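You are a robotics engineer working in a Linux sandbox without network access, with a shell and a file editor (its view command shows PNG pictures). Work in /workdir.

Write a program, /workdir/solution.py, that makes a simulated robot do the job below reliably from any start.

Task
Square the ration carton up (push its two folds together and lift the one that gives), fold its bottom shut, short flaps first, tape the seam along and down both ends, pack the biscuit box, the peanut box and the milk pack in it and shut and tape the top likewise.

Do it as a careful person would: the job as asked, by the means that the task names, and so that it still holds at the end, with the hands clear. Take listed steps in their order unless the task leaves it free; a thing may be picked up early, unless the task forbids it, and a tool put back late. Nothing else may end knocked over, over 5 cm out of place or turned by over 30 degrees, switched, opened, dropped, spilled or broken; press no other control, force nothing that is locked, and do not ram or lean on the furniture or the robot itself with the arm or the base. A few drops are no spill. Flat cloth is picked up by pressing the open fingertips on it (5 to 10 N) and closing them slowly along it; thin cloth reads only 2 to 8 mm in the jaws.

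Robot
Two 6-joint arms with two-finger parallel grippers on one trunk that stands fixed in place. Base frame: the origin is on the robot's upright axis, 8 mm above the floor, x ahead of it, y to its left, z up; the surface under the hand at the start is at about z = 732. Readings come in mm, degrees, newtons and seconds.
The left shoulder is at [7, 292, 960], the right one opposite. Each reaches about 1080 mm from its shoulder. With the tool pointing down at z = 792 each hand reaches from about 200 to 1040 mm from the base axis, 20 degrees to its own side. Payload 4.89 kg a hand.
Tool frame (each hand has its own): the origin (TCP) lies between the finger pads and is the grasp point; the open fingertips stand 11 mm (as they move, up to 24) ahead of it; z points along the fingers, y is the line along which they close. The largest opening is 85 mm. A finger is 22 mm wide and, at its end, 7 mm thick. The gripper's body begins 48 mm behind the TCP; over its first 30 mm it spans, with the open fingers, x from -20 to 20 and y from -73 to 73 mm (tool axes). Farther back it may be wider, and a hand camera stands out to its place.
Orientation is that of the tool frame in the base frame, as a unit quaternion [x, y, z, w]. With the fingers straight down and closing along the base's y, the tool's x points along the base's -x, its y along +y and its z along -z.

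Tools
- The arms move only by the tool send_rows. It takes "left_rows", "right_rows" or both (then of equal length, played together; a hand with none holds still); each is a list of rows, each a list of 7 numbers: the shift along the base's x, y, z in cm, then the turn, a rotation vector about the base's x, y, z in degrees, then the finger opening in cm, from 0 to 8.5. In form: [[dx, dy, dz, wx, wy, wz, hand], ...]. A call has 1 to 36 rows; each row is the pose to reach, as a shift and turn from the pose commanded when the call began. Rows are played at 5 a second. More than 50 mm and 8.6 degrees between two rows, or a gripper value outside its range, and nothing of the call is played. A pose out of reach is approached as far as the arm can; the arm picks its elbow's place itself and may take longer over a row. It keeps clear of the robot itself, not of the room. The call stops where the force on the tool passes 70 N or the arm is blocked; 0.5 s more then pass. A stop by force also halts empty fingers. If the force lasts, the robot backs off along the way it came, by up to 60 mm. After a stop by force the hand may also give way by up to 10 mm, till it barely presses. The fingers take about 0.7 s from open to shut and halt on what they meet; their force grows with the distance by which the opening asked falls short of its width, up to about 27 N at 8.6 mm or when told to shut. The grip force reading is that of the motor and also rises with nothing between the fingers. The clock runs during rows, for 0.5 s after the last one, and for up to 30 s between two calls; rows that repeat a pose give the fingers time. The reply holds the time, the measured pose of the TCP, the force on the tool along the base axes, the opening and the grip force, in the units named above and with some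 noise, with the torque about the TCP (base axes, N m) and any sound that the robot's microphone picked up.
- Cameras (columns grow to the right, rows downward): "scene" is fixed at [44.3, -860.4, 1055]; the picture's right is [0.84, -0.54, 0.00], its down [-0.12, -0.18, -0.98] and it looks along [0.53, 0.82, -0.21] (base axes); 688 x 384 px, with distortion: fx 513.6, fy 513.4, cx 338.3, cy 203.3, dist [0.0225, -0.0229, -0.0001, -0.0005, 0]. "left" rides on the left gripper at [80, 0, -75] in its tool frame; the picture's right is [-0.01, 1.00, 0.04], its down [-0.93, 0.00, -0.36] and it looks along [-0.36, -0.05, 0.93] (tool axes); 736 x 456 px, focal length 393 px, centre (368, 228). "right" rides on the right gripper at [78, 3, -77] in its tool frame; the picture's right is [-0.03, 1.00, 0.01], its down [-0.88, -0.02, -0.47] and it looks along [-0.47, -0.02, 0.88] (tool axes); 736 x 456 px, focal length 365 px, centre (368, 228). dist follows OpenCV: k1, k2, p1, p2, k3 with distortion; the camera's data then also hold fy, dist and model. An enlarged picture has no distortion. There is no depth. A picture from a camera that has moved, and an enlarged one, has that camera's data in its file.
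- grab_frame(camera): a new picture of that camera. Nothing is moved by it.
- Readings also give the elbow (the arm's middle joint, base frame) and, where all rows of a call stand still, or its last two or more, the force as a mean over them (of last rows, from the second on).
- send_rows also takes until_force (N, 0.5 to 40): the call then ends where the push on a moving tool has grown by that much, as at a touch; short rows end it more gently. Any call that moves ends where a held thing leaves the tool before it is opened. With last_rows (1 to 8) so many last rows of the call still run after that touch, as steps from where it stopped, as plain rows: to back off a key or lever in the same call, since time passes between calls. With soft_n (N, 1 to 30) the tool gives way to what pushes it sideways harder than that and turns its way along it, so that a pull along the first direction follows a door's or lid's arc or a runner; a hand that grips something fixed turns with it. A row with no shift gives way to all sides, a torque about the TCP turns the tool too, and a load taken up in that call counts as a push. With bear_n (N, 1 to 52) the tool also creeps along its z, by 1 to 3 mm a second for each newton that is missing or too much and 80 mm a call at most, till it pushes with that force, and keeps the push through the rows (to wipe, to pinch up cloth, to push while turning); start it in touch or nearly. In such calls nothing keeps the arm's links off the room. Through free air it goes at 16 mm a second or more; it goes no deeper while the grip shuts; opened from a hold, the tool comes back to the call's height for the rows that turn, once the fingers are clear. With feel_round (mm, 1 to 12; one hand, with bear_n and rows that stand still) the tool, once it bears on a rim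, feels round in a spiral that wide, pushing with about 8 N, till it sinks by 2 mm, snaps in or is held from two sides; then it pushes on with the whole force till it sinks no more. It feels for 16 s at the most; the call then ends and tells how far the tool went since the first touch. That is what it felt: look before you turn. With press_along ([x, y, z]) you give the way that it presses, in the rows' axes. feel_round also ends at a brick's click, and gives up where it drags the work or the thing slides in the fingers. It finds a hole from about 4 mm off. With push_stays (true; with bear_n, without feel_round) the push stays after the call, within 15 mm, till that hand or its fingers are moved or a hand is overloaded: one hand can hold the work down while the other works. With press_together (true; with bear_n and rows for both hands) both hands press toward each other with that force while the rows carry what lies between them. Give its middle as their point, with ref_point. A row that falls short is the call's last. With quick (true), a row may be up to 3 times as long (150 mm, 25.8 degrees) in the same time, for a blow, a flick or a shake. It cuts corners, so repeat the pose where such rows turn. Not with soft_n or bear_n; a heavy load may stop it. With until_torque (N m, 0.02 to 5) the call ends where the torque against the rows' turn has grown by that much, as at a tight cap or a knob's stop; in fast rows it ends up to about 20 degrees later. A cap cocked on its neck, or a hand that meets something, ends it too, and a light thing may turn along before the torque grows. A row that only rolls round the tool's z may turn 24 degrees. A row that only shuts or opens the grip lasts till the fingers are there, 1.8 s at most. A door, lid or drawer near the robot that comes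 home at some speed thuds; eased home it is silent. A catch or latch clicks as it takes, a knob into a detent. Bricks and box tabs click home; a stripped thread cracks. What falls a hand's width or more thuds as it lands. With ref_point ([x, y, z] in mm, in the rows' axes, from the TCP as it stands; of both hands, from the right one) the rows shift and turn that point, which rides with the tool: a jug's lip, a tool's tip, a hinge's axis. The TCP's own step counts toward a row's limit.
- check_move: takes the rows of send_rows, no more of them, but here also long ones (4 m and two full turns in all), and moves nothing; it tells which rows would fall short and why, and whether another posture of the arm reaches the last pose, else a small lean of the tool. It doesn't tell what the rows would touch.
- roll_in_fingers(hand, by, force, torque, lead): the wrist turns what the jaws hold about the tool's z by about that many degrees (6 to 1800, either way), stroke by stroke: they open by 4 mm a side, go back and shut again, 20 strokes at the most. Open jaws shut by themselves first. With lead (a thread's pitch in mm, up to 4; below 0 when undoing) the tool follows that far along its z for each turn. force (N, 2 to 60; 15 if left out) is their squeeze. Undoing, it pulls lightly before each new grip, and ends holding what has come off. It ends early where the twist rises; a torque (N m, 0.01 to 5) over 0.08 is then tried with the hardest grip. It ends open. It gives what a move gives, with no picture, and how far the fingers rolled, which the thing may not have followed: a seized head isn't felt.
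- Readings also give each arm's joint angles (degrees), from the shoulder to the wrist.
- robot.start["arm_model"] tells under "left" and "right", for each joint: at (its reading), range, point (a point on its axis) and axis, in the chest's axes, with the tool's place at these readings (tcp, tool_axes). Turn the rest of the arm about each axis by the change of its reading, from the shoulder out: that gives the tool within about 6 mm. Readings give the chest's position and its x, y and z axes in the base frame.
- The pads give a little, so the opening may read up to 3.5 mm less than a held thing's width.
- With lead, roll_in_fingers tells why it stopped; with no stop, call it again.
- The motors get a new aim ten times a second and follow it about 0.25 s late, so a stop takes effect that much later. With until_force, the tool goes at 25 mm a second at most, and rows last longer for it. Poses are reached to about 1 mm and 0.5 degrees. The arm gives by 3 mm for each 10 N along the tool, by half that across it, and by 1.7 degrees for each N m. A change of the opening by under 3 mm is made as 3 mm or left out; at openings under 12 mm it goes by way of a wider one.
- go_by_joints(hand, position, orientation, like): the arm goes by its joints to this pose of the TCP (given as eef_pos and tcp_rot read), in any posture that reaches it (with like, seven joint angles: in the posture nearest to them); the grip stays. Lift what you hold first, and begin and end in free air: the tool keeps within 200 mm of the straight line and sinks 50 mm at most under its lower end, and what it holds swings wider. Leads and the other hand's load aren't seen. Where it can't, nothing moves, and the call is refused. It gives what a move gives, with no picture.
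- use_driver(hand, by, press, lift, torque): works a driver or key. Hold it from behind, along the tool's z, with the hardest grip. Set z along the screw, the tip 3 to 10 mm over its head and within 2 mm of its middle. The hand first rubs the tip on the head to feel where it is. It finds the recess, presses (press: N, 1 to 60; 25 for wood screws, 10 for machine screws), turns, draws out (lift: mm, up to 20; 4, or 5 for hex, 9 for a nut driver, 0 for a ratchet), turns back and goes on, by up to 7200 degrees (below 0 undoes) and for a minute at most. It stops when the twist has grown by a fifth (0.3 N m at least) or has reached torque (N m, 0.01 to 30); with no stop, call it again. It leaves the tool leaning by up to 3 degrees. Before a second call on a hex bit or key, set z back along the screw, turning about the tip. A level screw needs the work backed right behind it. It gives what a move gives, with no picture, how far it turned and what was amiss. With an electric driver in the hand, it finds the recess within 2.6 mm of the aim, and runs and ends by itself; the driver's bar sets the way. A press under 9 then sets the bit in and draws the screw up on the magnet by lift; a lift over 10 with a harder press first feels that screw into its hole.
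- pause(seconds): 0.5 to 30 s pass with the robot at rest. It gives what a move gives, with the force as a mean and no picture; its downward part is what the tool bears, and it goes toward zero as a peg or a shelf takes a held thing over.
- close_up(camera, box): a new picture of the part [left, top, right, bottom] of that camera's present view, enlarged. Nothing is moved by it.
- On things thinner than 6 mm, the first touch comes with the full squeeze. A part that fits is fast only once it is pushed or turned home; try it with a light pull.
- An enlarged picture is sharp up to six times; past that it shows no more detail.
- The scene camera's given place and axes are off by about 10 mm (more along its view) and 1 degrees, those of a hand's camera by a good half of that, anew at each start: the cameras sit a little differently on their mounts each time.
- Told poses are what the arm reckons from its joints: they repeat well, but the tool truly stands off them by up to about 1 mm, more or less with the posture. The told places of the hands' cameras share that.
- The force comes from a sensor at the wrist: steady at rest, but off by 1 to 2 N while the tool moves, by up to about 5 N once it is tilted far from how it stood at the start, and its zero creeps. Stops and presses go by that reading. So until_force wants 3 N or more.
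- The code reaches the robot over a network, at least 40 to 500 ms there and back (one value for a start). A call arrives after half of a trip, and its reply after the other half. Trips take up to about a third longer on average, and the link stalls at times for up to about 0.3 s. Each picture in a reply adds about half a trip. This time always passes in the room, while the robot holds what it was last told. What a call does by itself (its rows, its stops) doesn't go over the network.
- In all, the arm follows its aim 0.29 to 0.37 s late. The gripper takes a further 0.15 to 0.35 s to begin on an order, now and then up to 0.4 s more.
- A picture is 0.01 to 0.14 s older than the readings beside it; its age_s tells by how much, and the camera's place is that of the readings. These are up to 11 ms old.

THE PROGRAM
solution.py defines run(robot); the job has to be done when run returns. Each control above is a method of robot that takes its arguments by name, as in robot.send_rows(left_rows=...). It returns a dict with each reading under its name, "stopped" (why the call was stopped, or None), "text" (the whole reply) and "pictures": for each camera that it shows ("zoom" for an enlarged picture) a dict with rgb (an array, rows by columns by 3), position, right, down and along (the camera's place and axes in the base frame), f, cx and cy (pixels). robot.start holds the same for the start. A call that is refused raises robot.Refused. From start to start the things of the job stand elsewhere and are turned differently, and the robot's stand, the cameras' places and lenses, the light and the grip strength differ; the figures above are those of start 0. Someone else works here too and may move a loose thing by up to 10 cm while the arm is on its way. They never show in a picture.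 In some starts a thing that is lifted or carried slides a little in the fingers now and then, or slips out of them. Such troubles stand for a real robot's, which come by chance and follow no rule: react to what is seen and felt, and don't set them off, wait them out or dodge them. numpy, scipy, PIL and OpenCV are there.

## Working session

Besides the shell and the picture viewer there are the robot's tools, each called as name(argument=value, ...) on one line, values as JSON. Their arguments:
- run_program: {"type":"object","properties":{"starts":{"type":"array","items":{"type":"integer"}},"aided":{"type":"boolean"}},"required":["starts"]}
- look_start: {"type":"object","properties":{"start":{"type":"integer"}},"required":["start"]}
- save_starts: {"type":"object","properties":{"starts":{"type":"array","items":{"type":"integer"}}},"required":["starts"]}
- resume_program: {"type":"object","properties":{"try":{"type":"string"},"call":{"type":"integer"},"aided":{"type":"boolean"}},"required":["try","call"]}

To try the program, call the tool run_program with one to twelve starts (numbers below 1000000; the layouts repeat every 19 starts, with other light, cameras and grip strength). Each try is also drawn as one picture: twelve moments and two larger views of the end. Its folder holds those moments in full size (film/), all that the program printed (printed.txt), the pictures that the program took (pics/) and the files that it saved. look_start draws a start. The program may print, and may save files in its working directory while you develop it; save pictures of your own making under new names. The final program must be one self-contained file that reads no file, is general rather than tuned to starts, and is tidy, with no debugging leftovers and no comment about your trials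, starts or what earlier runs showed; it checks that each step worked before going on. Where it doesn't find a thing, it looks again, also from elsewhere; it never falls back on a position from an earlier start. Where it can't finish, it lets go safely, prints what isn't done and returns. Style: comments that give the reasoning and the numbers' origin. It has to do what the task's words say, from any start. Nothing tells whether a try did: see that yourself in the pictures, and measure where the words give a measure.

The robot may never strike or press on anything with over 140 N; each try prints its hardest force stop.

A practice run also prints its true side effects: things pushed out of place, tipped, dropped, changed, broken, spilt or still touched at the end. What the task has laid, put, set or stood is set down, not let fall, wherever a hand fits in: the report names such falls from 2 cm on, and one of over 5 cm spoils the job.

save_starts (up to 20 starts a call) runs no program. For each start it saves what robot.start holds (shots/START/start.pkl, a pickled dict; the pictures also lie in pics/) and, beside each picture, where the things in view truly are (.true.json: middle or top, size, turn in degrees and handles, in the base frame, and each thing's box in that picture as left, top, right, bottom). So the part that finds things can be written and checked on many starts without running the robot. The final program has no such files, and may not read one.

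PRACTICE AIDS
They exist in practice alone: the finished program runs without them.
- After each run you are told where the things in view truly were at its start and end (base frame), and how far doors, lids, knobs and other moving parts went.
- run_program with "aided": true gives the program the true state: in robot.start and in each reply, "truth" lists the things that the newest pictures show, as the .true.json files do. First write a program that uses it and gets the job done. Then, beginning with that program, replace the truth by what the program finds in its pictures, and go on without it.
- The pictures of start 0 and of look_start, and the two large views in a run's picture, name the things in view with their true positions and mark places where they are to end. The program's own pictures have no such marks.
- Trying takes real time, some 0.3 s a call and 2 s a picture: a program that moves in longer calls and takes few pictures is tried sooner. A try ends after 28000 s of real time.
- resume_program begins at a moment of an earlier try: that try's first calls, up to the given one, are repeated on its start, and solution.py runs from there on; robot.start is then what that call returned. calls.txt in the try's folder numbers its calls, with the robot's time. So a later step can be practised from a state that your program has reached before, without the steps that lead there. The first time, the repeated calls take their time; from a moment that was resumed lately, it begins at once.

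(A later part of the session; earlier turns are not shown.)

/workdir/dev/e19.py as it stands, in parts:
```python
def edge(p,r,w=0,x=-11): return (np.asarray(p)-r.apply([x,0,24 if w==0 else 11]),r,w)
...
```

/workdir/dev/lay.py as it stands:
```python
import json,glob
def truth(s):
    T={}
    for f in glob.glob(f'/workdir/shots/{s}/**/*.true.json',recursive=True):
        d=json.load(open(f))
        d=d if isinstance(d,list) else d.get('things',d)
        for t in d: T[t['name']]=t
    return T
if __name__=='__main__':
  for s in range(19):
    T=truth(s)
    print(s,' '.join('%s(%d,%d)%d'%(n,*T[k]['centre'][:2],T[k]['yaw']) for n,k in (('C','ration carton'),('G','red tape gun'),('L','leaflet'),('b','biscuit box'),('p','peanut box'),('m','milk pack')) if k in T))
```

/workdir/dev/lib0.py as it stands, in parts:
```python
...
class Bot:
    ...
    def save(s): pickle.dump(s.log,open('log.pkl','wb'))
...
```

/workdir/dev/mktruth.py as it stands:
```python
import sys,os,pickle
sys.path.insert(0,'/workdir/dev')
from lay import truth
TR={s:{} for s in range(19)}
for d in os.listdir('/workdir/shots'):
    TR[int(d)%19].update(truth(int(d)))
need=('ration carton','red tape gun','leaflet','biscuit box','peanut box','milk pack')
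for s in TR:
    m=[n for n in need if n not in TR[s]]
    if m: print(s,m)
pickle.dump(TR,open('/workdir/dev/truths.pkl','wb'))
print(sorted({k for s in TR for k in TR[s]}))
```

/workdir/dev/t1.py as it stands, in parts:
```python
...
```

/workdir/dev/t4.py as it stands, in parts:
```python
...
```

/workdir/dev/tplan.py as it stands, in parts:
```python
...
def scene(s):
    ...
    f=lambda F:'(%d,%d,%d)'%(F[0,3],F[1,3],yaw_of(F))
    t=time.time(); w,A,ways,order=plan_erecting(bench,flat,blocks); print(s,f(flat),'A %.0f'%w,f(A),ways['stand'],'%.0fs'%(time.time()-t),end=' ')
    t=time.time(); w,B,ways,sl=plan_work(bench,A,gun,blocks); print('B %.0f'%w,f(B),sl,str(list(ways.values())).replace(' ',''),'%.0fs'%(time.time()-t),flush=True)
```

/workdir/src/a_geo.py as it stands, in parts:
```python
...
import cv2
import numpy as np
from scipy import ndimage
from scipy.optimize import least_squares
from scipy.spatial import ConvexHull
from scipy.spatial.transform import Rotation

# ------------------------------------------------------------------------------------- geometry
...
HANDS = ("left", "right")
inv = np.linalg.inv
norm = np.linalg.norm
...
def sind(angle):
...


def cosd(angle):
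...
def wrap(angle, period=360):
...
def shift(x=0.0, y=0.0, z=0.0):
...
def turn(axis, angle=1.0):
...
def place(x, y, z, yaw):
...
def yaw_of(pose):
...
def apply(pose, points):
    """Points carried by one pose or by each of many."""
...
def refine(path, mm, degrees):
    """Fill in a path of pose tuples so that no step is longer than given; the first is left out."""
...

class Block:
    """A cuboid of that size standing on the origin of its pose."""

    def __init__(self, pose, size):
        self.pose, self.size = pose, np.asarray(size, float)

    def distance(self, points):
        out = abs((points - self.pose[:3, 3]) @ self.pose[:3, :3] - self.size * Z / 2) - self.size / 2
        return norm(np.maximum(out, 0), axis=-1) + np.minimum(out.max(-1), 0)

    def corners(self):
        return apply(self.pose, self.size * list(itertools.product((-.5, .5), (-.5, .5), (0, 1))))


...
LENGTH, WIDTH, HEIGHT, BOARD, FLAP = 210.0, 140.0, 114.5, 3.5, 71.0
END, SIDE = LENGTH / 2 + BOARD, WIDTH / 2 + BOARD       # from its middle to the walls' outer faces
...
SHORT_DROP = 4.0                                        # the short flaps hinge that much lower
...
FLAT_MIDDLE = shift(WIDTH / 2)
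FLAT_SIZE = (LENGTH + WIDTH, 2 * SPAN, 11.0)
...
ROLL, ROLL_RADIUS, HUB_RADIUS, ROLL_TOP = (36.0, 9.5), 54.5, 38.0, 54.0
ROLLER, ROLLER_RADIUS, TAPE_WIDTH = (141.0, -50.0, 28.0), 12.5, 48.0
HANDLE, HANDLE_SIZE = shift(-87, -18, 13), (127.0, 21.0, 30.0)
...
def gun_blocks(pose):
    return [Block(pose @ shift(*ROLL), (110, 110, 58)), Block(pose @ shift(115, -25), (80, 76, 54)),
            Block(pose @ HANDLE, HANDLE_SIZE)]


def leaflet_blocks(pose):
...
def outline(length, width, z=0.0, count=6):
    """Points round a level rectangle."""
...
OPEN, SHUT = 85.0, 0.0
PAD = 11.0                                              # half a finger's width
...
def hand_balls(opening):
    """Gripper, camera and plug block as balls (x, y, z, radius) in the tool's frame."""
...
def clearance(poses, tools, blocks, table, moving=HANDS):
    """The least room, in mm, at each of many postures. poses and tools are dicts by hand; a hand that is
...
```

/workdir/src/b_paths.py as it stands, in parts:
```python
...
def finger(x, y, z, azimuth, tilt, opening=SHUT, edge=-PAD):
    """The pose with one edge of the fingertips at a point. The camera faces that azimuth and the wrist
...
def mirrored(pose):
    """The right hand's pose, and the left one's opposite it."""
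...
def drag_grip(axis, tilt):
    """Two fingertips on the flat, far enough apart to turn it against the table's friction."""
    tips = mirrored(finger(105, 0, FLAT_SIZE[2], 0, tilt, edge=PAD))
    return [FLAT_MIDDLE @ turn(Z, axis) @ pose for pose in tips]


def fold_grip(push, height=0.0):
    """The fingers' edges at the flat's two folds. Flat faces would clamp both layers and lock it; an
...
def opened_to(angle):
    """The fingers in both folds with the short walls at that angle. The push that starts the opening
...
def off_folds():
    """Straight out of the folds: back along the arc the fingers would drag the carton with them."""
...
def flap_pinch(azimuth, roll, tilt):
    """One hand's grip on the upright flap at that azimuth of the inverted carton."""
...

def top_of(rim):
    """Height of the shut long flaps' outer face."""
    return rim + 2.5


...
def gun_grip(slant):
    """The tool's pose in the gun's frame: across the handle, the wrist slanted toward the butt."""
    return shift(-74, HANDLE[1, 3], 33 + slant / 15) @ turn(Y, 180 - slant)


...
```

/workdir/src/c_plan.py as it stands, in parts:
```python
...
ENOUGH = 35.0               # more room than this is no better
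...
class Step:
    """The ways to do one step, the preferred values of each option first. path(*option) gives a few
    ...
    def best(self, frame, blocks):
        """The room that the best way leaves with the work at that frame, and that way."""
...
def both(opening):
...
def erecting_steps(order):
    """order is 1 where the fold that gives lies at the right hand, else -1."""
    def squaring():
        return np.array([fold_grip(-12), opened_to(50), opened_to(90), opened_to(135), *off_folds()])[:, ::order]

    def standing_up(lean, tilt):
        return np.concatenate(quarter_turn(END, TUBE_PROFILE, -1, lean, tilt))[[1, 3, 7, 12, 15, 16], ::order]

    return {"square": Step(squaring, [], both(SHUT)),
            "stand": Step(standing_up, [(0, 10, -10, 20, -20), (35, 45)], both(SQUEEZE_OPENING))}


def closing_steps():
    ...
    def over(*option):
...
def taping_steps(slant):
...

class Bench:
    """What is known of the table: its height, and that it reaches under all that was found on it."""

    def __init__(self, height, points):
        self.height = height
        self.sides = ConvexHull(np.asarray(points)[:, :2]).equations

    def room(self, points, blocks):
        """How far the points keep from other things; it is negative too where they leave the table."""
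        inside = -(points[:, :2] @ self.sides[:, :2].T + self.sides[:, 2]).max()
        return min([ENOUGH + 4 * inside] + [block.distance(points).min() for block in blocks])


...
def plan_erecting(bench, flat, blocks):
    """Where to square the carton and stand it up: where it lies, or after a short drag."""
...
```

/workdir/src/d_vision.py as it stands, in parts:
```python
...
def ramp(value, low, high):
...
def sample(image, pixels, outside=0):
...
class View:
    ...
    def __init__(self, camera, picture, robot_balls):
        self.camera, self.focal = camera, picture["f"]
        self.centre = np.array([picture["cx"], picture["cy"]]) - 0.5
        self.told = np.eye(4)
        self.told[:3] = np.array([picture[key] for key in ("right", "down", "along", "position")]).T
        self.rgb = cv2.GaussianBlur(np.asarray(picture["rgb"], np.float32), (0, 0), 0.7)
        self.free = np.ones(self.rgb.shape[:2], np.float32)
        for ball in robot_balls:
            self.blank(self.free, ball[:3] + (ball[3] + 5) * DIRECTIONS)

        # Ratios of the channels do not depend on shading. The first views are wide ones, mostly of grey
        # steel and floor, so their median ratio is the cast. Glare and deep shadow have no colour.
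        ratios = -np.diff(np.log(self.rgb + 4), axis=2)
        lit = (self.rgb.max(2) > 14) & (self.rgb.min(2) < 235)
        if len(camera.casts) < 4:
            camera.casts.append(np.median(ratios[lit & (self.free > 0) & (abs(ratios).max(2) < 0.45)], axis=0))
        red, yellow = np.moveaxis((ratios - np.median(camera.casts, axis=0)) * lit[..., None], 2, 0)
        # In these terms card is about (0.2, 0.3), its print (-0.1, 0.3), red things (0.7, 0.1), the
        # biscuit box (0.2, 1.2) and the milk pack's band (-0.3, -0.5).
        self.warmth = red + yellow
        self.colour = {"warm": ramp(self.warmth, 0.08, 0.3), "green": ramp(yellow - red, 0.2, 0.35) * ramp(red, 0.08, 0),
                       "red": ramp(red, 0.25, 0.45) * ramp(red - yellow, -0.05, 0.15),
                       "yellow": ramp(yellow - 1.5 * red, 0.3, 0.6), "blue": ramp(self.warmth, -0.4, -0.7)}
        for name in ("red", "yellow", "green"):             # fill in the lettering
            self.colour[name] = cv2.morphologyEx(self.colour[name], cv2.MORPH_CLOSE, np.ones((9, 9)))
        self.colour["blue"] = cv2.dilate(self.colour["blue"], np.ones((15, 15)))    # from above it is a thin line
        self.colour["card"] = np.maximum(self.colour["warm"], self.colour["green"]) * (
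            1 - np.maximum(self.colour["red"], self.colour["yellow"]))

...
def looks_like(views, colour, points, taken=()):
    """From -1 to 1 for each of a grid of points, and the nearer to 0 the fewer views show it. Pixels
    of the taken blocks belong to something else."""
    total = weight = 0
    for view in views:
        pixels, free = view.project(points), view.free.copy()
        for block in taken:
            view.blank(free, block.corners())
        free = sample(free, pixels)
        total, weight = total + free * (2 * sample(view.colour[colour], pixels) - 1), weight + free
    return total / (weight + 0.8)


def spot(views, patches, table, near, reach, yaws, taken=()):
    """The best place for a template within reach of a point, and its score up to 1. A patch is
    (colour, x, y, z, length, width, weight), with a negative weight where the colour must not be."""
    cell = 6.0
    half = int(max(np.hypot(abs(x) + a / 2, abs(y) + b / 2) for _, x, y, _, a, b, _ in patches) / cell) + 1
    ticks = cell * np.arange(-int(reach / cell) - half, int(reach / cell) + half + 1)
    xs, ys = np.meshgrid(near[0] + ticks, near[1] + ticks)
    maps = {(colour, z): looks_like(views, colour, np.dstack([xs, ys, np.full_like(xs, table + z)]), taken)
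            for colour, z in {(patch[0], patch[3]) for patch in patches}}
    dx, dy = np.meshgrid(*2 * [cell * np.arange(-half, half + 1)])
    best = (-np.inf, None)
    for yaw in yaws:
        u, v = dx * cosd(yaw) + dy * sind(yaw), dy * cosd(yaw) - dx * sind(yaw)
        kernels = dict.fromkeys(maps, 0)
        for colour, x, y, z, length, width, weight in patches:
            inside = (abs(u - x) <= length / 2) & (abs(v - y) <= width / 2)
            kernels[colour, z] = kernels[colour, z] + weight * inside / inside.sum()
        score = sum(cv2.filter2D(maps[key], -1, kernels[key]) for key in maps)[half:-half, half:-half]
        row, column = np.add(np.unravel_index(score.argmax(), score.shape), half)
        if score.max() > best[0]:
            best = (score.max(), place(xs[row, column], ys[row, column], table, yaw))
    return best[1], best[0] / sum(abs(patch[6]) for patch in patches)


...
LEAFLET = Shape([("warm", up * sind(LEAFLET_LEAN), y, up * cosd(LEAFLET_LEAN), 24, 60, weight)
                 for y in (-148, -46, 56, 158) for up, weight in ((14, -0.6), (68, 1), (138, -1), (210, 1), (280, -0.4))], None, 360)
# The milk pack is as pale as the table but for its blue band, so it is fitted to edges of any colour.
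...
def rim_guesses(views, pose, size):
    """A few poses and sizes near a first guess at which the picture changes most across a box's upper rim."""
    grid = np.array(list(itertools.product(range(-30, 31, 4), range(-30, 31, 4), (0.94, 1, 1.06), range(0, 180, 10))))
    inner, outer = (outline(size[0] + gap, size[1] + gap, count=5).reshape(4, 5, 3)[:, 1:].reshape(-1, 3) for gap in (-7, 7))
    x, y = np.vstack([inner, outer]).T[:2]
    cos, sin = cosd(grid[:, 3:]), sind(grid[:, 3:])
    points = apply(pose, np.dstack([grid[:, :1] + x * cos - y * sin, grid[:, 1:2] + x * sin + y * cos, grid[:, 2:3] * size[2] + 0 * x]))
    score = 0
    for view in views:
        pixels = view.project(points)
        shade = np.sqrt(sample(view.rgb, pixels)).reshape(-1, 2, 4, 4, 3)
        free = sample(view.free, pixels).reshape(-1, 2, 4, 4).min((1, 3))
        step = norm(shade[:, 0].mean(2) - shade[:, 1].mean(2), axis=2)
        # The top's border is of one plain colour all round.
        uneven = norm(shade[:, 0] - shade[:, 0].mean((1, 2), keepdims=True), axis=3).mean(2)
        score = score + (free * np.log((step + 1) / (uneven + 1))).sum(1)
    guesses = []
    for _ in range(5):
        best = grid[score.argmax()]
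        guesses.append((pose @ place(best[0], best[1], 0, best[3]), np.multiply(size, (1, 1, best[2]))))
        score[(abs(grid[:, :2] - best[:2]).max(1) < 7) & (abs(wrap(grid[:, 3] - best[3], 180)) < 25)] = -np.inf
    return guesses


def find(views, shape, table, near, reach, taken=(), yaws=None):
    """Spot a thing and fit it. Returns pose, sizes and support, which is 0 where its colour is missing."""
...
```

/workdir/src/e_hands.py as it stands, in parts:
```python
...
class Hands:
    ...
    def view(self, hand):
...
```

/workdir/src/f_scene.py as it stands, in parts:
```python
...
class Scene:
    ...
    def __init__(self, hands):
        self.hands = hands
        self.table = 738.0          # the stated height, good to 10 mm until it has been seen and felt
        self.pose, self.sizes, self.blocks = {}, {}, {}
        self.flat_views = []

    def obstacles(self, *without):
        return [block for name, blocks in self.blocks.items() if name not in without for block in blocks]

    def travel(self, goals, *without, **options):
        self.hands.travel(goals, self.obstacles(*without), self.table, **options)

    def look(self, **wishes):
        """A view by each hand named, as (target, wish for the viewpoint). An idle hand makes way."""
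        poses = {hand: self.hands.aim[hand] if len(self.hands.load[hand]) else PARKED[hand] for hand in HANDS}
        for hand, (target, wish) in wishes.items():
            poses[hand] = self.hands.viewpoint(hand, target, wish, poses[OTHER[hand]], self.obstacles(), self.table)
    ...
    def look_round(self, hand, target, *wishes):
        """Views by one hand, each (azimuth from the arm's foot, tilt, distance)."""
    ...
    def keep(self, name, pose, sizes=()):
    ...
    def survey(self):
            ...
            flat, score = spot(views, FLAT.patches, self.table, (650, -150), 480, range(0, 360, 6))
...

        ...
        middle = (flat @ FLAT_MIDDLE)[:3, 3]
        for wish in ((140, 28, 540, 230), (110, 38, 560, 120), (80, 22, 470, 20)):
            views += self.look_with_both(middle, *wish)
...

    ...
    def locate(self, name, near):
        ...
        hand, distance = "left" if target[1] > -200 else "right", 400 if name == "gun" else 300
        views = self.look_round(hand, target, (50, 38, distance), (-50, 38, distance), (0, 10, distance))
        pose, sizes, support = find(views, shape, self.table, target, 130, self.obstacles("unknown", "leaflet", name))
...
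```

View /workdir/dev/m.png

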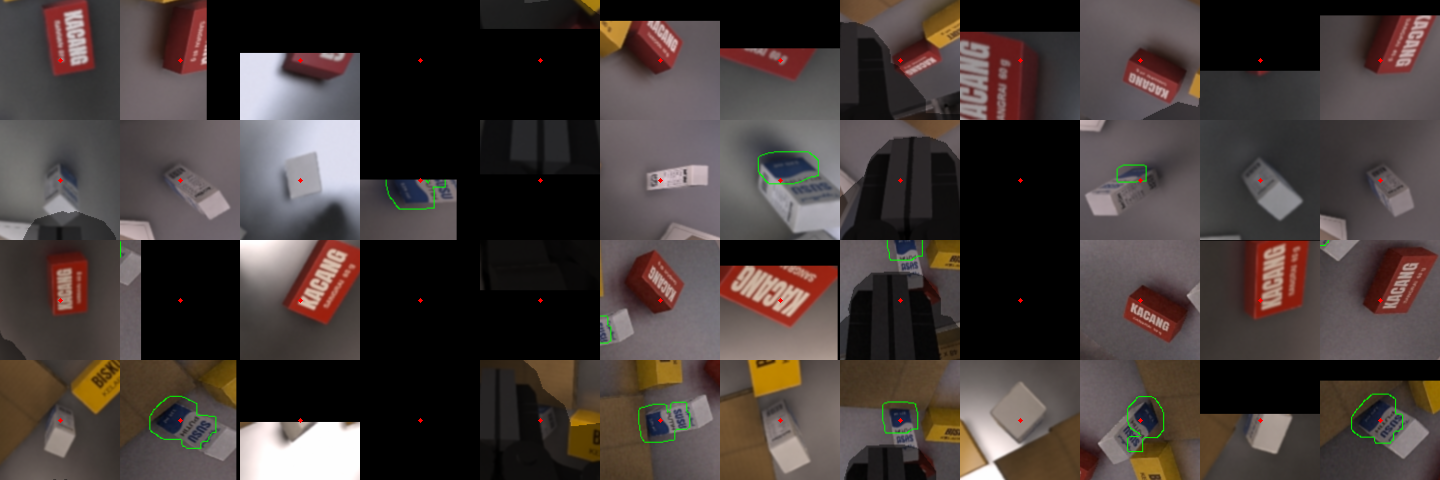

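```bash
cd /workdir && python3 - <<'E'
p='src/d_vision.py'; s=open(p).read()
s=s.replace('''"""From -1 to 1 for each of a grid of points, and the nearer to 0 the fewer views show it. Pixels
    of the taken blocks belong to something else."""''','''"""From 0 to 1 for each of a grid of points, and the less the fewer views show it. Pixels of the
    taken blocks belong to something else."""''')
s=s.replace("total + free * (2 * sample(view.colour[colour], pixels) - 1), weight + free\n    return total / (weight + 0.8)","total + free * sample(view.colour[colour], pixels), weight + free\n    return total / (0.8 * weight + 0.2 * len(views))")
s=s.replace("best[0] / sum(abs(patch[6]) for patch in patches)","best[0] / sum(max(patch[6], 0) for patch in patches)")
s=s.replace('ramp(self.warmth, -0.4, -0.7)','ramp(self.warmth, -0.3, -0.6)')
open(p,'w').write(s)
p='src/f_scene.py'; s=open(p).read()
a=s.index('        views = self.look_round(hand, target, (50, 38')
s=s[:a]+'''        views = []
        for sides in (((50, 38), (-50, 38), (0, 10)), ((0, 45), (110, 30), (-110, 30))):
            views += self.look_round(hand, target, *[(*side, distance) for side in sides])
            pose, sizes, support = find(views, shape, self.table, target, 130, self.obstacles("unknown", "leaflet", name))
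            if support > 0.7:
                break
        if support > 0.55:
            self.keep(name, pose, sizes)
        return support > 0.55


'''
s=s.replace('+ wrong\n','+ wrong[-2:]\n').replace('(80, 22, 470, 20)):','(80, 22, 470, 20), (150, 20, 310, 150)):')
open(p,'w').write(s)
E
python3 dev/t4.py runs/027_* | cut -c1-105; python3 dev/t1.py 5 8 9 10 | grep flat | cut -c1-130
```

```text
0 bisc wide 1 0.54 (-1.3 -0.9 0.0 0.6) [ 3  1 -1] 0.84 | (-0.8 -1.2 0.0 0.5) [2 1 0] 0.94 | (-0.4 -0.7 0.
0 pean wide 25 0.59 (-0.9 -0.7 -0.0 -0.1) [ 0  0 -1] 0.76 | (-0.5 -1.1 -0.0 0.0) [1 0 0] 0.86 | 
0 milk wide 724 0.23 
12 bisc wide 3 0.65 (-0.1 0.4 0.0 -0.0) [-1  0  4] 0.90 | (-0.1 0.5 0.0 -0.1) [-1  0  3] 0.96 | 
12 pean wide 1 0.57 (0.1 0.6 0.0 0.0) [-1 -1  3] 0.86 | 
12 milk wide 1 0.38 (-0.3 -1.0 0.0 3.1) [0 0 2] 0.91 | 
16 bisc wide 6 0.48 (-1.7 0.4 0.0 0.5) [-2  0  3] 0.94 | 
16 pean wide 18 0.36 (0.2 -1.3 0.0 -0.3) [ 0 -1  2] 0.78 | 
16 milk wide 15 0.44 (0.2 -1.0 -0.0 0.5) [-3 -1  3] 0.75 | 
3 bisc wide 1 0.61 (-0.1 0.9 0.0 -0.2) [-1  0  3] 0.87 | 
3 pean wide 20 0.47 (0.5 -1.4 0.0 -0.5) [ 0 -1  1] 0.96 | (1.0 -0.1 -0.0 -0.5) [ 1 -1  2] 0.82 | 
3 milk wide 15 0.37 (1.3 -0.1 0.0 -1.5) [-1 -1  2] 0.82 | 
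5 bisc wide 5 0.62 (5.6 0.0 0.0 0.3) [-11   0   0] 0.82 | 
5 pean wide 6 0.49 (5.2 1.1 0.0 0.4) [-10  -1   1] 0.79 | (-5.2 -0.1 0.0 0.3) [-11   1  -1] 0.77 | 
5 milk wide 13 0.49 (-0.2 -0.3 0.0 1.1) [-2  0  0] 0.77 | 
8 bisc wide 8 0.61 (-1.1 -1.1 -0.0 -0.1) [0 0 0] 0.97 | 
8 pean wide 6 0.52 (-0.0 0.4 -0.0 0.5) [-1  1  0] 0.95 | 
8 milk wide 21 0.50 (-0.7 0.3 0.0 0.0) [-1 -1  0] 0.91 | 
5 flat (-4.1 -0.0 -4.7 0.5) 0.75 0.92 gun [941 -569 67] 0.88 leaf [1030 -167 20] 0.42
8 flat (-1.9 -0.1 1.0 0.2) 0.51 0.78 gun (-0.7 -2.3 1.0 0.0) 0.90 leaf (5.3 -9.3 1.0 2.0) 0.69
9 flat (-3.4 0.4 0.7 0.4) 0.80 0.87 gun (-1.5 6.0 0.7 -1.0) 0.79 leaf [957 -371 -10] 0.46
10 flat (0.4 -2.9 -1.9 0.1) 0.82 0.89 gun [1194 -324 67] 0.81 leaf [1097 -48 40] 0.35
```

```bash
cd /workdir && python3 - <<'E'
p='src/d_vision.py'; s=open(p).read()
s=s.replace("(0.94, 1, 1.06), range(0, 180, 10))))","(0.95, 1.05), range(0, 180, 10), (0.95, 1.05))))")
s=s.replace("    x, y = np.vstack([inner, outer]).T[:2]\n    cos, sin = cosd(grid[:, 3:]), sind(grid[:, 3:])","    x, y = np.vstack([inner, outer]).T[:2]\n    x, cos, sin = x * grid[:, 4:], cosd(grid[:, 3:4]), sind(grid[:, 3:4])")
s=s.replace("np.multiply(size, (1, 1, best[2]))","np.multiply(size, (best[4], 1, best[2]))")
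s=s.replace('for y in (-148, -46, 56, 158)','for y in (-158, -55, 48, 151)')
open(p,'w').write(s)
p='dev/mktruth.py'; s=open(p).read()
s=s.replace("need=(","""import numpy as np
TR[8]['ration carton']=dict(centre=[331,-156,742],yaw=-62,foot_top_z=[741])
for s,(x,y,a) in {1:(919,-191,5),5:(1026,-152,14),6:(1001,-232,10),7:(944,-122,14),9:(957,-362,-10),10:(1092,-40,40),18:(896,-300,-10)}.items():
    TR[s]['leaflet']=dict(centre=[x+96.5*np.cos(np.radians(a)),y+96.5*np.sin(np.radians(a))],yaw=a-90)
for s,(x,y,a) in {5:(941,-572,67),6:(803,-585,48),7:(870,-551,74),10:(1196,-324,69)}.items(): TR[s]['red tape gun']=dict(centre=[x,y],yaw=a)
need=(""").replace("print(sorted","#print(sorted")
open(p,'w').write(s)
E
python3 dev/mktruth.py; python3 dev/t4.py runs/027_start5 | cut -c1-105
export OMP_NUM_THREADS=1; (timeout 500 python3 dev/tplan.py 0 1 2 3 4 5 6 7 8 > /tmp/a.txt 2>&1 & timeout 500 python3 dev/tplan.py 9 11 12 13 14 15 16 17 18 10 > /tmp/b.txt 2>&1; wait); cat /tmp/a.txt /tmp/b.txt
```

```text
5 bisc wide 5 0.62 (-0.4 0.1 0.0 0.3) [1 0 0] 0.93 | 
5 pean wide 6 0.49 (0.3 1.0 0.0 0.4) [ 0 -1  1] 0.88 | (0.7 0.0 0.0 0.2) [0 1 0] 0.87 | 
5 milk wide 13 0.49 (-0.1 -0.4 -0.0 1.4) [-1  0  0] 0.82 | 
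0 (402,-167,-79) A 13 (493,-196,-80) (0, 35) 1s B 22 (510,-150,-160) 0 [(-1,12,33),(0,2,15),(24,),(20,),(-40,35),(80,-20,18,72)] 32s
1 (738,-180,-101) A -5 (664,-178,-90) (0, 45) 1s B 12 (690,-180,170) 45 [(-1,24,33),(1,28,2),(24,),(20,),(-40,35),(80,0,28,80)] 14s
2 (646,-164,-23) A -66 (646,-164,-23) (20, 35) 1s B 23 (630,-120,-149) 45 [(1,12,33),(0,-10,28),(24,),(20,),(-40,35),(80,0,28,72)] 29s
3 (454,-103,-116) A 10 (388,-135,-59) (-10, 35) 1s B 22 (510,-210,-140) 30 [(-1,12,45),(0,15,15),(24,),(20,),(-40,35),(80,-35,18,72)] 36s
4 (665,-163,-117) A -9 (591,-186,-80) (-20, 35) 1s B 23 (600,-180,-140) 45 [(1,12,45),(0,-10,28),(24,),(20,),(-40,35),(80,-20,28,72)] 31s
5 (781,-180,-98) A 3 (717,-183,-70) (20, 35) 1s B -3 (720,-120,170) 45 [(-1,12,33),(1,28,-10),(24,),(20,),(-40,35),(80,0,28,80)] 25s
6 (741,-181,-106) A 8 (721,-208,-90) (10, 35) 1s B -3 (720,-210,170) 45 [(-1,24,45),(1,28,2),(24,),(20,),(-40,35),(80,0,28,80)] 26s
7 (699,-213,-121) A 21 (639,-207,-70) (10, 35) 1s B 11 (630,-180,-140) 45 [(-1,12,45),(0,-10,15),(24,),(20,),(-40,35),(80,0,28,72)] 26s
8 (331,-156,-62) A 5 (418,-247,-59) (10, 35) 1s B 15 (480,-210,-140) 45 [(-1,12,33),(0,15,15),(24,),(20,),(-40,35),(80,-20,28,72)] 23s
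9 (664,-227,-91) A 19 (668,-201,-70) (10, 35) 1s B 6 (690,-150,170) 45 [(1,12,33),(1,28,2),(24,),(20,),(-40,35),(80,0,28,80)] 35s
11 (456,-147,-78) A -0 (428,-176,-80) (-10, 35) 1s B 19 (540,-210,-160) 15 [(-1,12,33),(0,-10,28),(24,),(20,),(-40,35),(80,0,18,72)] 20s
12 (509,-122,-131) A -17 (480,-135,-80) (10, 45) 1s B 6 (510,-180,-160) 0 [(1,12,33),(0,2,15),(24,),(20,),(-40,35),(80,-35,18,72)] 22s
13 (467,-33,-78) A 10 (565,-5,-110) (0, 45) 1s B 34 (540,0,170) 45 [(-1,0,33),(1,15,15),(24,),(20,),(-40,35),(80,0,28,80)] 3s
14 (406,-149,-90) A 17 (382,-153,-70) (-10, 35) 1s B 21 (480,-270,-140) 45 [(-1,0,45),(0,15,15),(24,),(20,),(-40,35),(80,-35,18,80)] 35s
15 (643,-154,-92) A 26 (640,-123,-90) (0, 35) 1s B 13 (660,-90,-160) 45 [(1,12,33),(0,-10,28),(24,),(20,),(-40,35),(80,0,28,72)] 17s
16 (501,-210,-113) A 20 (515,-205,-100) (-10, 45) 1s B 19 (450,-150,-130) 45 [(-1,12,33),(0,15,15),(24,),(20,),(-40,35),(80,-35,28,72)] 34s
17 (356,-122,-103) A 16 (376,-124,-70) (-20, 35) 1s B 12 (420,-150,-130) 30 [(-1,12,33),(0,15,15),(24,),(20,),(-40,35),(55,-20,28,72)] 42s
18 (635,-167,-94) A 23 (636,-171,-70) (0, 45) 1s B 26 (660,-120,170) 45 [(-1,12,33),(1,28,2),(24,),(20,),(-40,35),(80,0,28,72)] 7s
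10 (795,-145,-55) A -40 (865,-72,-90) (20, 45) 1s B -158 (780,-120,170) 45 [(-1,24,33),(1,28,-10),(24,),(28,),(-10,35),(80,0,28,72)] 2s
```

```bash
cd /workdir
cat > dev/tmap.py <<'E'
import sys
args=sys.argv[1:]; sys.argv=sys.argv[:1]
exec(open('/workdir/dev/tplan.py').read())
from PIL import Image
ims=[]
for s in map(int,args):
    bench,flat,gun,leaf,goods=scene(s); blocks=gun_blocks(gun)+leaflet_blocks(leaf)+list(goods.values())
    im=np.full((420,460,3),255,np.uint8); px=lambda P:np.c_[(380-P[:,1])*0.4,(1250-P[:,0])*0.4].astype(np.int32)
    def poly(P,c): cv2.polylines(im,[cv2.convexHull(px(P))],True,c,1,cv2.LINE_AA)
    for b in blocks: poly(b.corners(),(200,0,0))
    poly(Block(flat@FLAT_MIDDLE,FLAT_SIZE).corners(),(150,100,0))
    w,A,ways,order=plan_erecting(bench,flat,blocks); poly(Block(A@FLAT_MIDDLE,FLAT_SIZE).corners(),(0,160,0))
    st=erecting_steps(order); print(s,{k:(round(v.best(A,blocks)[0]),round(v.best(A,[])[0])) for k,v in st.items()})
    cv2.putText(im,str(s),(5,20),0,0.7,(0,0,0)); ims.append(im)
ims+=[ims[0]*0]*(-len(ims)%3)
Image.fromarray(np.vstack([np.hstack(ims[i:i+3]) for i in range(0,len(ims),3)])).save('/workdir/dev/m.png')
E
python3 dev/tmap.py 1 2 4 5 11 12
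```

```text
1 {'square': (8, 35), 'stand': (5, 35)}
2 {'square': (-64, -6), 'stand': (-66, -66)}
4 {'square': (2, 35), 'stand': (19, 35)}
5 {'square': (21, 35), 'stand': (13, 13)}
11 {'square': (8, 35), 'stand': (20, 35)}
12 {'square': (-7, 35), 'stand': (9, 35)}
```

View /workdir/dev/m.png

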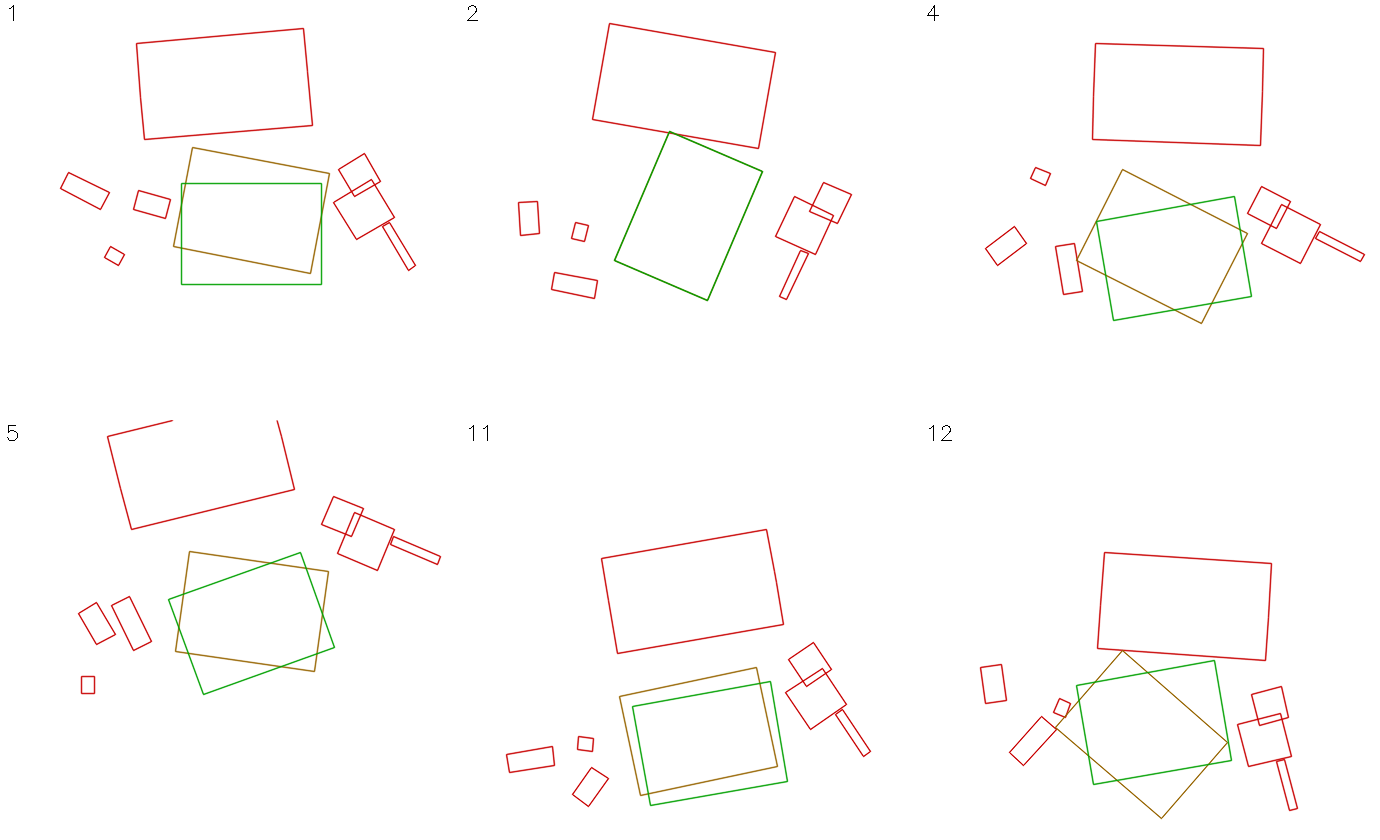

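```bash
cd /workdir && python3 - <<'E'
p='src/a_geo.py'; s=open(p).read()
a=s.index('class Block:'); b=s.index('    def corners(self)')
s=s[:a]+'''class Block:
    """A cuboid of that size standing on the origin of its pose; its upright edges may be rounded."""

    def __init__(self, pose, size, rounding=0.0):
        self.pose, self.size, self.rounding = pose, np.asarray(size, float), rounding

    def distance(self, points):
        x, y, z = np.moveaxis(abs((points - self.pose[:3, 3]) @ self.pose[:3, :3] - self.size * Z / 2) - self.size / 2, -1, 0)
        return past_corner(past_corner(x + self.rounding, y + self.rounding) - self.rounding, z)

'''+s[b:]
s=s.replace('class Block:','''def past_corner(a, b):
    return np.hypot(np.maximum(a, 0), np.maximum(b, 0)) + np.minimum(np.maximum(a, b), 0)


class Block:''')
s=s.replace('''[Block(pose @ shift(*ROLL), (110, 110, 58)), Block(pose @ shift(115, -25), (80, 76, 54)),''','''[Block(pose @ shift(*ROLL), (110, 110, 58), 55), Block(pose @ place(108, -26, 0, -35), (104, 56, 54), 20),''')
open(p,'w').write(s)

p='src/b_paths.py'; s=open(p).read()
s=s.replace("tips = mirrored(finger(105, 0, FLAT_SIZE[2], 0, tilt, edge=PAD))\n    return [FLAT_MIDDLE @ turn(Z, axis) @ pose for pose in tips]","return FLAT_MIDDLE @ turn(Z, axis) @ np.array(mirrored(finger(100, 0, 2 * BOARD, 0, tilt, edge=PAD)))")
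s=s.replace("    return shift(-74, HANDLE[1, 3], 33 + slant / 15) @ turn(Y, 180 - slant)","    return shift(np.interp(slant, (30, 45), (-48, -61)), HANDLE[1, 3], ROLLER[2]) @ turn(Y, 180 - slant) @ shift(z=-12)")
s=s.replace('''across the handle, the wrist slanted toward the butt."""''','''across the handle, the wrist slanted toward the butt. The grip
    is as near to the heavy roll as the fingers, and the camera behind the butt, allow."""''')
s=s.replace('''def top_of(rim):''','''def goods_grip(size, azimuth, pitch, offset):
    """The tool's pose in the frame of a box or pack. The wrist pitches away from the camera, so that
    camera and plug block both fit between the carton's long walls; a tall pack is taken a little deeper."""
    return turn(Z, azimuth) @ shift(offset, 0, size[2] - (8 if size[2] > 60 else -1)) @ turn(Y, -pitch) @ turn(X, 180)


def goods_slot(end, azimuth):
    """Where a thing is let go in the carton: in the middle (end 0), or crosswise at an end (1 or -1). The
    knuckles keep the tool 70 mm from an end wall, so there it leans inward and the box is set down on an edge."""
    lean = 13 * end
    return shift(55 * end, 0, BOARD + abs(end) * (SHORT_DROP + 5)) @ turn(Y, -lean) @ turn(Z, azimuth)


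def top_of(rim):''')
open(p,'w').write(s)

p='src/c_plan.py'; s=open(p).read()
s=s.replace('''    def squaring():
        return np.array([fold_grip(-12), opened_to(50), opened_to(90), opened_to(135), *off_folds()])[:, ::order]
''','''    def squaring(aside):
        return shift(y=aside) @ np.array([fold_grip(-9), opened_to(50), opened_to(90), opened_to(135), *off_folds()])[:, ::order]
''').replace('Step(squaring, [], both(SHUT))','Step(squaring, [(0, 15, -15, 30, -30)], both(SHUT))')
a=s.index('class Bench:')
s=s[:a]+'''class Slide:
    """The way to slide a thing with that rim over the table: straight, or round a corner."""
    DETOURS = np.array(list(itertools.product((0, -20, 20, -45, 45), (0, -20, 20, -45, 45), (0.5, 0.15))))

    def __init__(self, start, rim, period):
        self.start, self.rim, self.period = start, rim, period

    def best(self, frame, blocks):
        """As for a step; the way is a list of poses. Gliding past a thing takes 20 mm less room than
        working beside it."""
        first = np.array([*self.start[:2, 3], yaw_of(self.start)])
        change = np.array([*(frame - self.start)[:2, 3], wrap(yaw_of(frame) - first[2], self.period)])
        if abs(change).max() < 1:
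            return ENOUGH, []
        vias = first + self.DETOURS[:, 2:] * change + self.DETOURS * (1, 1, 0)
        ways = np.hstack([np.linspace(first, vias, 4, axis=1)[:, 1:], np.linspace(vias, first + change, 6, axis=1)[:, 1:]])
        x, y, yaw = np.moveaxis(ways[..., None], 2, 0)
        flat = x + 1j * y + np.exp(1j * np.radians(yaw)) * (self.rim @ (1, 1j, 0))
        points = np.stack([flat.real, flat.imag, 0 * flat.real + frame[2, 3] + self.rim[:, 2]], -1)
        room = np.minimum(20 + np.min([block.distance(points).min((1, 2)) for block in blocks], 0), ENOUGH)
        pick = np.argmax(room - norm(self.DETOURS[:, :2], axis=1) / 15)
        return room[pick], [place(x, y, frame[2, 3], yaw) for x, y, yaw in (first, vias[pick], first + change)]


class Bench:
    """What is known of the table: its height, and that it reaches under all that was found on it."""

    def __init__(self, height, points):
        self.height = height
        self.sides = ConvexHull(np.asarray(points)[:, :2]).equations

    def room(self, points):
        """Enough where all the points are on the table, and fast less where they may hang over."""
        return ENOUGH - 3 * max(0, (points[:, :2] @ self.sides[:, :2].T + self.sides[:, 2]).max())


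def room_among(blocks, points):
    return min(block.distance(points).min() for block in blocks)


def choose(candidates, steps, blocks):
    """Of (frame, cost, room for the carton) pick the one whose tightest step has the most room for its cost.
    Returns that room, the frame and the way to do each step."""
    best, worth, names = (-np.inf, None, None), -np.inf, list(steps)
    for frame, cost, room in sorted(candidates, key=lambda c: c[1] - c[2]):
        ways = {}
        for name in list(names):
            if room - cost <= worth:
                break
            spare, ways[name] = steps[name].best(frame, blocks)
            room = min(room, spare)
            if room - cost <= worth and name != "slide":    # this step will likely rule out the next one too
                names.insert(0, names.pop(names.index(name)))
        if room - cost > worth:
            best, worth = (room, frame, ways), room - cost
    return best


def plan_erecting(bench, flat, order, blocks):
    """Where to square the carton and stand it up: where it lies, or after a short drag."""
    middle, rim = flat @ FLAT_MIDDLE, apply(FLAT_MIDDLE, outline(*FLAT_SIZE, count=20))
    candidates = [(flat, 0, ENOUGH)]
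    for dx, dy, off in itertools.product(range(-100, 201, 20), range(-120, 121, 20), range(-30, 31, 10)):
        there = place(middle[0, 3] + dx, middle[1, 3] + dy, bench.height, off - 90 * order) @ inv(FLAT_MIDDLE)
        # The flaps may hang over the table's edge; the wall that the carton will rest on may not.
        room = min(bench.room(apply(there, np.vstack([outline(LENGTH, 2 * SIDE), (LENGTH / 2 + WIDTH, 0, 0)]))),
                   20 + room_among(blocks, apply(there, rim)))
        if room > 10:
            candidates.append((there, 6 + np.hypot(dx, dy) / 50 + abs(wrap(yaw_of(there) - yaw_of(flat))) / 30, room))
    return choose(candidates, {**erecting_steps(order), "slide": Slide(flat, rim, 360)}, blocks)


def gun_lift(gun, slant):
    """The right hand's poses over the lying gun's handle and on it."""
    grip = gun @ gun_grip(slant)
    return [shift(z=75) @ grip, grip]


def plan_work(bench, carton, gun, goods, blocks):
    """One place and turn of the carton at which it can be shut, taped, turned over and filled, and
    the slant of the grip on the gun. A steep slant gives the pads the longest hold on the handle."""
    rim, candidates = outline(2 * END, 2 * SIDE, 20, count=12), []
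    for x, y, yaw in itertools.product(range(360, 841, 24), range(-360, 61, 24), range(160, 261, 10)):
        there = place(x, y, bench.height, yaw)
        room = bench.room(apply(there, rim))
        if room > 0:
            # Its flaps swing out as it turns over, and the gripper has to get at the goods beside it.
            room = min(room, room_among(blocks, apply(there, np.vstack([rim, outline(340, 2 * SIDE, 150)]))),
                       Block(there, (2 * END, 2 * SIDE + 30, 100)).distance(goods).min() - 55)
        if room > 0:
            candidates.append((there, norm(there[:3, 3] - carton[:3, 3]) / 80, room))
    steps, best = {**closing_steps(), "slide": Slide(carton, rim, 180)}, (-np.inf, None, None, None)
    for slant in (45, 30, 15, 0):
        reach = 10 + clearance({"right": gun_lift(gun, slant)}, {"right": hand_balls(50)}, [], bench.height).min()
        if reach > best[0] and best[0] < 10:
            room, frame, ways = choose(candidates, {**taping_steps(slant), **steps}, blocks)
            if min(room, reach) > best[0] + 2:
                best = (min(room, reach), frame, ways, slant)
    return best


def plan_drag(route, blocks):
    """The two hands' grip, in the flat's frame, for sliding it along a route."""
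    moves = inv(route[0]) @ np.array(route)
    step = Step(lambda *option: moves[:, None] @ drag_grip(*option), [(0, 25, -25, 180, 155, 205, 50, -50), (25, 35)], both(SHUT))
    return drag_grip(*step.best(route[0], blocks)[1])


def best_hand(path, choices, opening, frame, blocks):
    """Which hand does a step alone, the other one being parked: the room, the hand and the way."""
    results = []
    for hand in HANDS:
        step = Step(lambda *option: np.array(path(*option))[:, None], choices, {hand: hand_balls(opening)})
        room, way = step.best(frame, blocks)
        results.append((room, hand, way))
    return max(results, key=lambda result: result[0] + 5 * (result[1] == "left"))


def plan_pinch(route, blocks):
    """The hand and its grip on a flap for sliding the standing carton along a route."""
    moves = inv(route[0]) @ np.array([pose for pose, in refine([[pose] for pose in route[:1] + route], 60, 20)])
    _, hand, way = best_hand(lambda *option: moves @ flap_pinch(*option), [(90, 270, 0, 180), (90, -90), (0, 25, -25)],
                             40, route[0], blocks)
    return hand, flap_pinch(*way)


def plan_packing(pose, size, end, carton, blocks):
    """For one of the goods: the room, the hand, its grip in the thing's frame and its pose in the carton."""
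    def in_carton(azimuth, pitch, offset, side):
        return goods_slot(end, side - azimuth) @ goods_grip(size, azimuth, pitch, offset)

    def path(*option):
        taking, placing = inv(carton) @ pose @ goods_grip(size, *option[:3]), in_carton(*option)
        return [taking, shift(z=60) @ taking, shift(z=130) @ taking, shift(z=215) @ placing]

    choices = [(0, 180), (14,), (8,)] if end else [(0, 180, 90, 270), (0, 15, 28), (0,)]
    room, hand, way = best_hand(path, choices + [(90, -90)], size[1 if end else 0] + 14, carton, blocks)
    return room, hand, goods_grip(size, *way[:3]), in_carton(*way)


'''
open(p,'w').write(s)
p='dev/tplan.py'; s=open(p).read()
a=s.index('    t=time.time(); w,A')
s=s[:a]+'''    t=time.time(); w,A,ways=plan_erecting(bench,flat,1,blocks); print(s,f(flat),'A %.0f'%w,f(A),'%.0fs'%(time.time()-t),end=' ')
    t=time.time(); w,B,ways,sl=plan_work(bench,A,gun,np.array([g.pose[:3,3]+10*Z for g in goods.values()]),blocks); print('B %.0f'%w,f(B),sl,'%.0fs'%(time.time()-t),end=' ')
    st={**closing_steps(),**taping_steps(sl)}; print({k:round(r) for k,v in st.items() if (r:=v.best(B,blocks)[0])<16},end=' ')
    cb=[Block(B,(2*END,2*SIDE,184)),Block(B@shift(z=135),(2*END,2*SIDE+100,30))]
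    print('pick',[round(plan_packing(g.pose,g.size,e,B,cb+[b for b in blocks if b is not g])[0]) for g,e in zip(goods.values(),(1,-1,0))],flush=True)
'''
open(p,'w').write(s)
E
export OMP_NUM_THREADS=1; (timeout 500 python3 dev/tplan.py 0 1 2 3 4 5 6 7 8 > /tmp/a.txt 2>&1 & timeout 500 python3 dev/tplan.py 9 11 12 13 14 15 16 17 18 10 > /tmp/b.txt 2>&1; wait); cat /tmp/a.txt /tmp/b.txt | cut -c1-200
```

```text
0 (402,-167,-79) A 30 (487,-226,-100) 1s B 16 (456,-144,-130) 45 6s {'over': 16} pick [25, 35, 35]
1 (738,-180,-101) A 16 (656,-199,-100) 1s B 15 (696,-168,170) 45 4s {'over': 15} pick [8, -12, 35]
2 (646,-164,-23) A 19 (615,-130,-59) 1s B 21 (672,-120,170) 45 6s {} pick [35, 35, 35]
3 (454,-103,-116) A 22 (535,-156,-100) 2s B 25 (480,-192,-140) 30 13s {} pick [35, 35, 35]
4 (665,-163,-117) A 17 (705,-156,-100) 1s B 23 (600,-192,-140) 45 7s {} pick [-17, 35, 35]
5 (781,-180,-98) A 30 (679,-180,-80) 1s B 3 (720,-96,170) 45 25s {'over': 5, 'short': 3} pick [-27, 2, 35]
6 (741,-181,-106) A 18 (701,-218,-90) 1s B 7 (720,-168,170) 45 23s {'short': 9} pick [-7, 2, 30]
7 (699,-213,-121) A 35 (619,-207,-70) 0s B 10 (600,-240,-130) 45 26s {'short': 10} pick [35, 27, 35]
8 (331,-156,-62) A 32 (411,-208,-80) 1s B 14 (480,-216,-140) 45 4s {} pick [34, -20, 35]
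9 (664,-227,-91) A 32 (658,-171,-70) 1s B 10 (672,-168,170) 45 8s {'tape end': 10} pick [29, 35, 35]
11 (456,-147,-78) A 20 (522,-186,-100) 1s B 21 (480,-216,-140) 45 4s {} pick [35, 34, 35]
12 (509,-122,-131) A 24 (428,-114,-59) 1s B 9 (528,-192,-160) 15 19s {'tape start': 15} pick [33, 35, 35]
13 (467,-33,-78) A 31 (505,-35,-110) 1s B 34 (552,-48,170) 45 3s {} pick [35, 35, 35]
14 (406,-149,-90) A 35 (402,-153,-70) 0s B 24 (480,-264,-140) 45 6s {} pick [35, 29, 35]
15 (643,-154,-92) A 35 (643,-154,-92) 0s B 29 (648,-96,160) 45 3s {} pick [35, -9, 35]
16 (501,-210,-113) A 35 (533,-204,-90) 1s B 16 (480,-216,-140) 45 6s {} pick [35, 35, 35]
17 (356,-122,-103) A 34 (396,-124,-70) 1s B 15 (408,-168,-130) 30 12s {'tape end': 15} pick [35, 23, 35]
18 (635,-167,-94) A 35 (626,-171,-70) 1s B 29 (624,-96,170) 45 4s {} pick [15, 35, 26]
10 (795,-145,-55) A 7 (782,-133,-80) 1s B -159 (744,-72,170) 45 1s {'over': -3, 'short': 5} pick [6, -6, 4]
```

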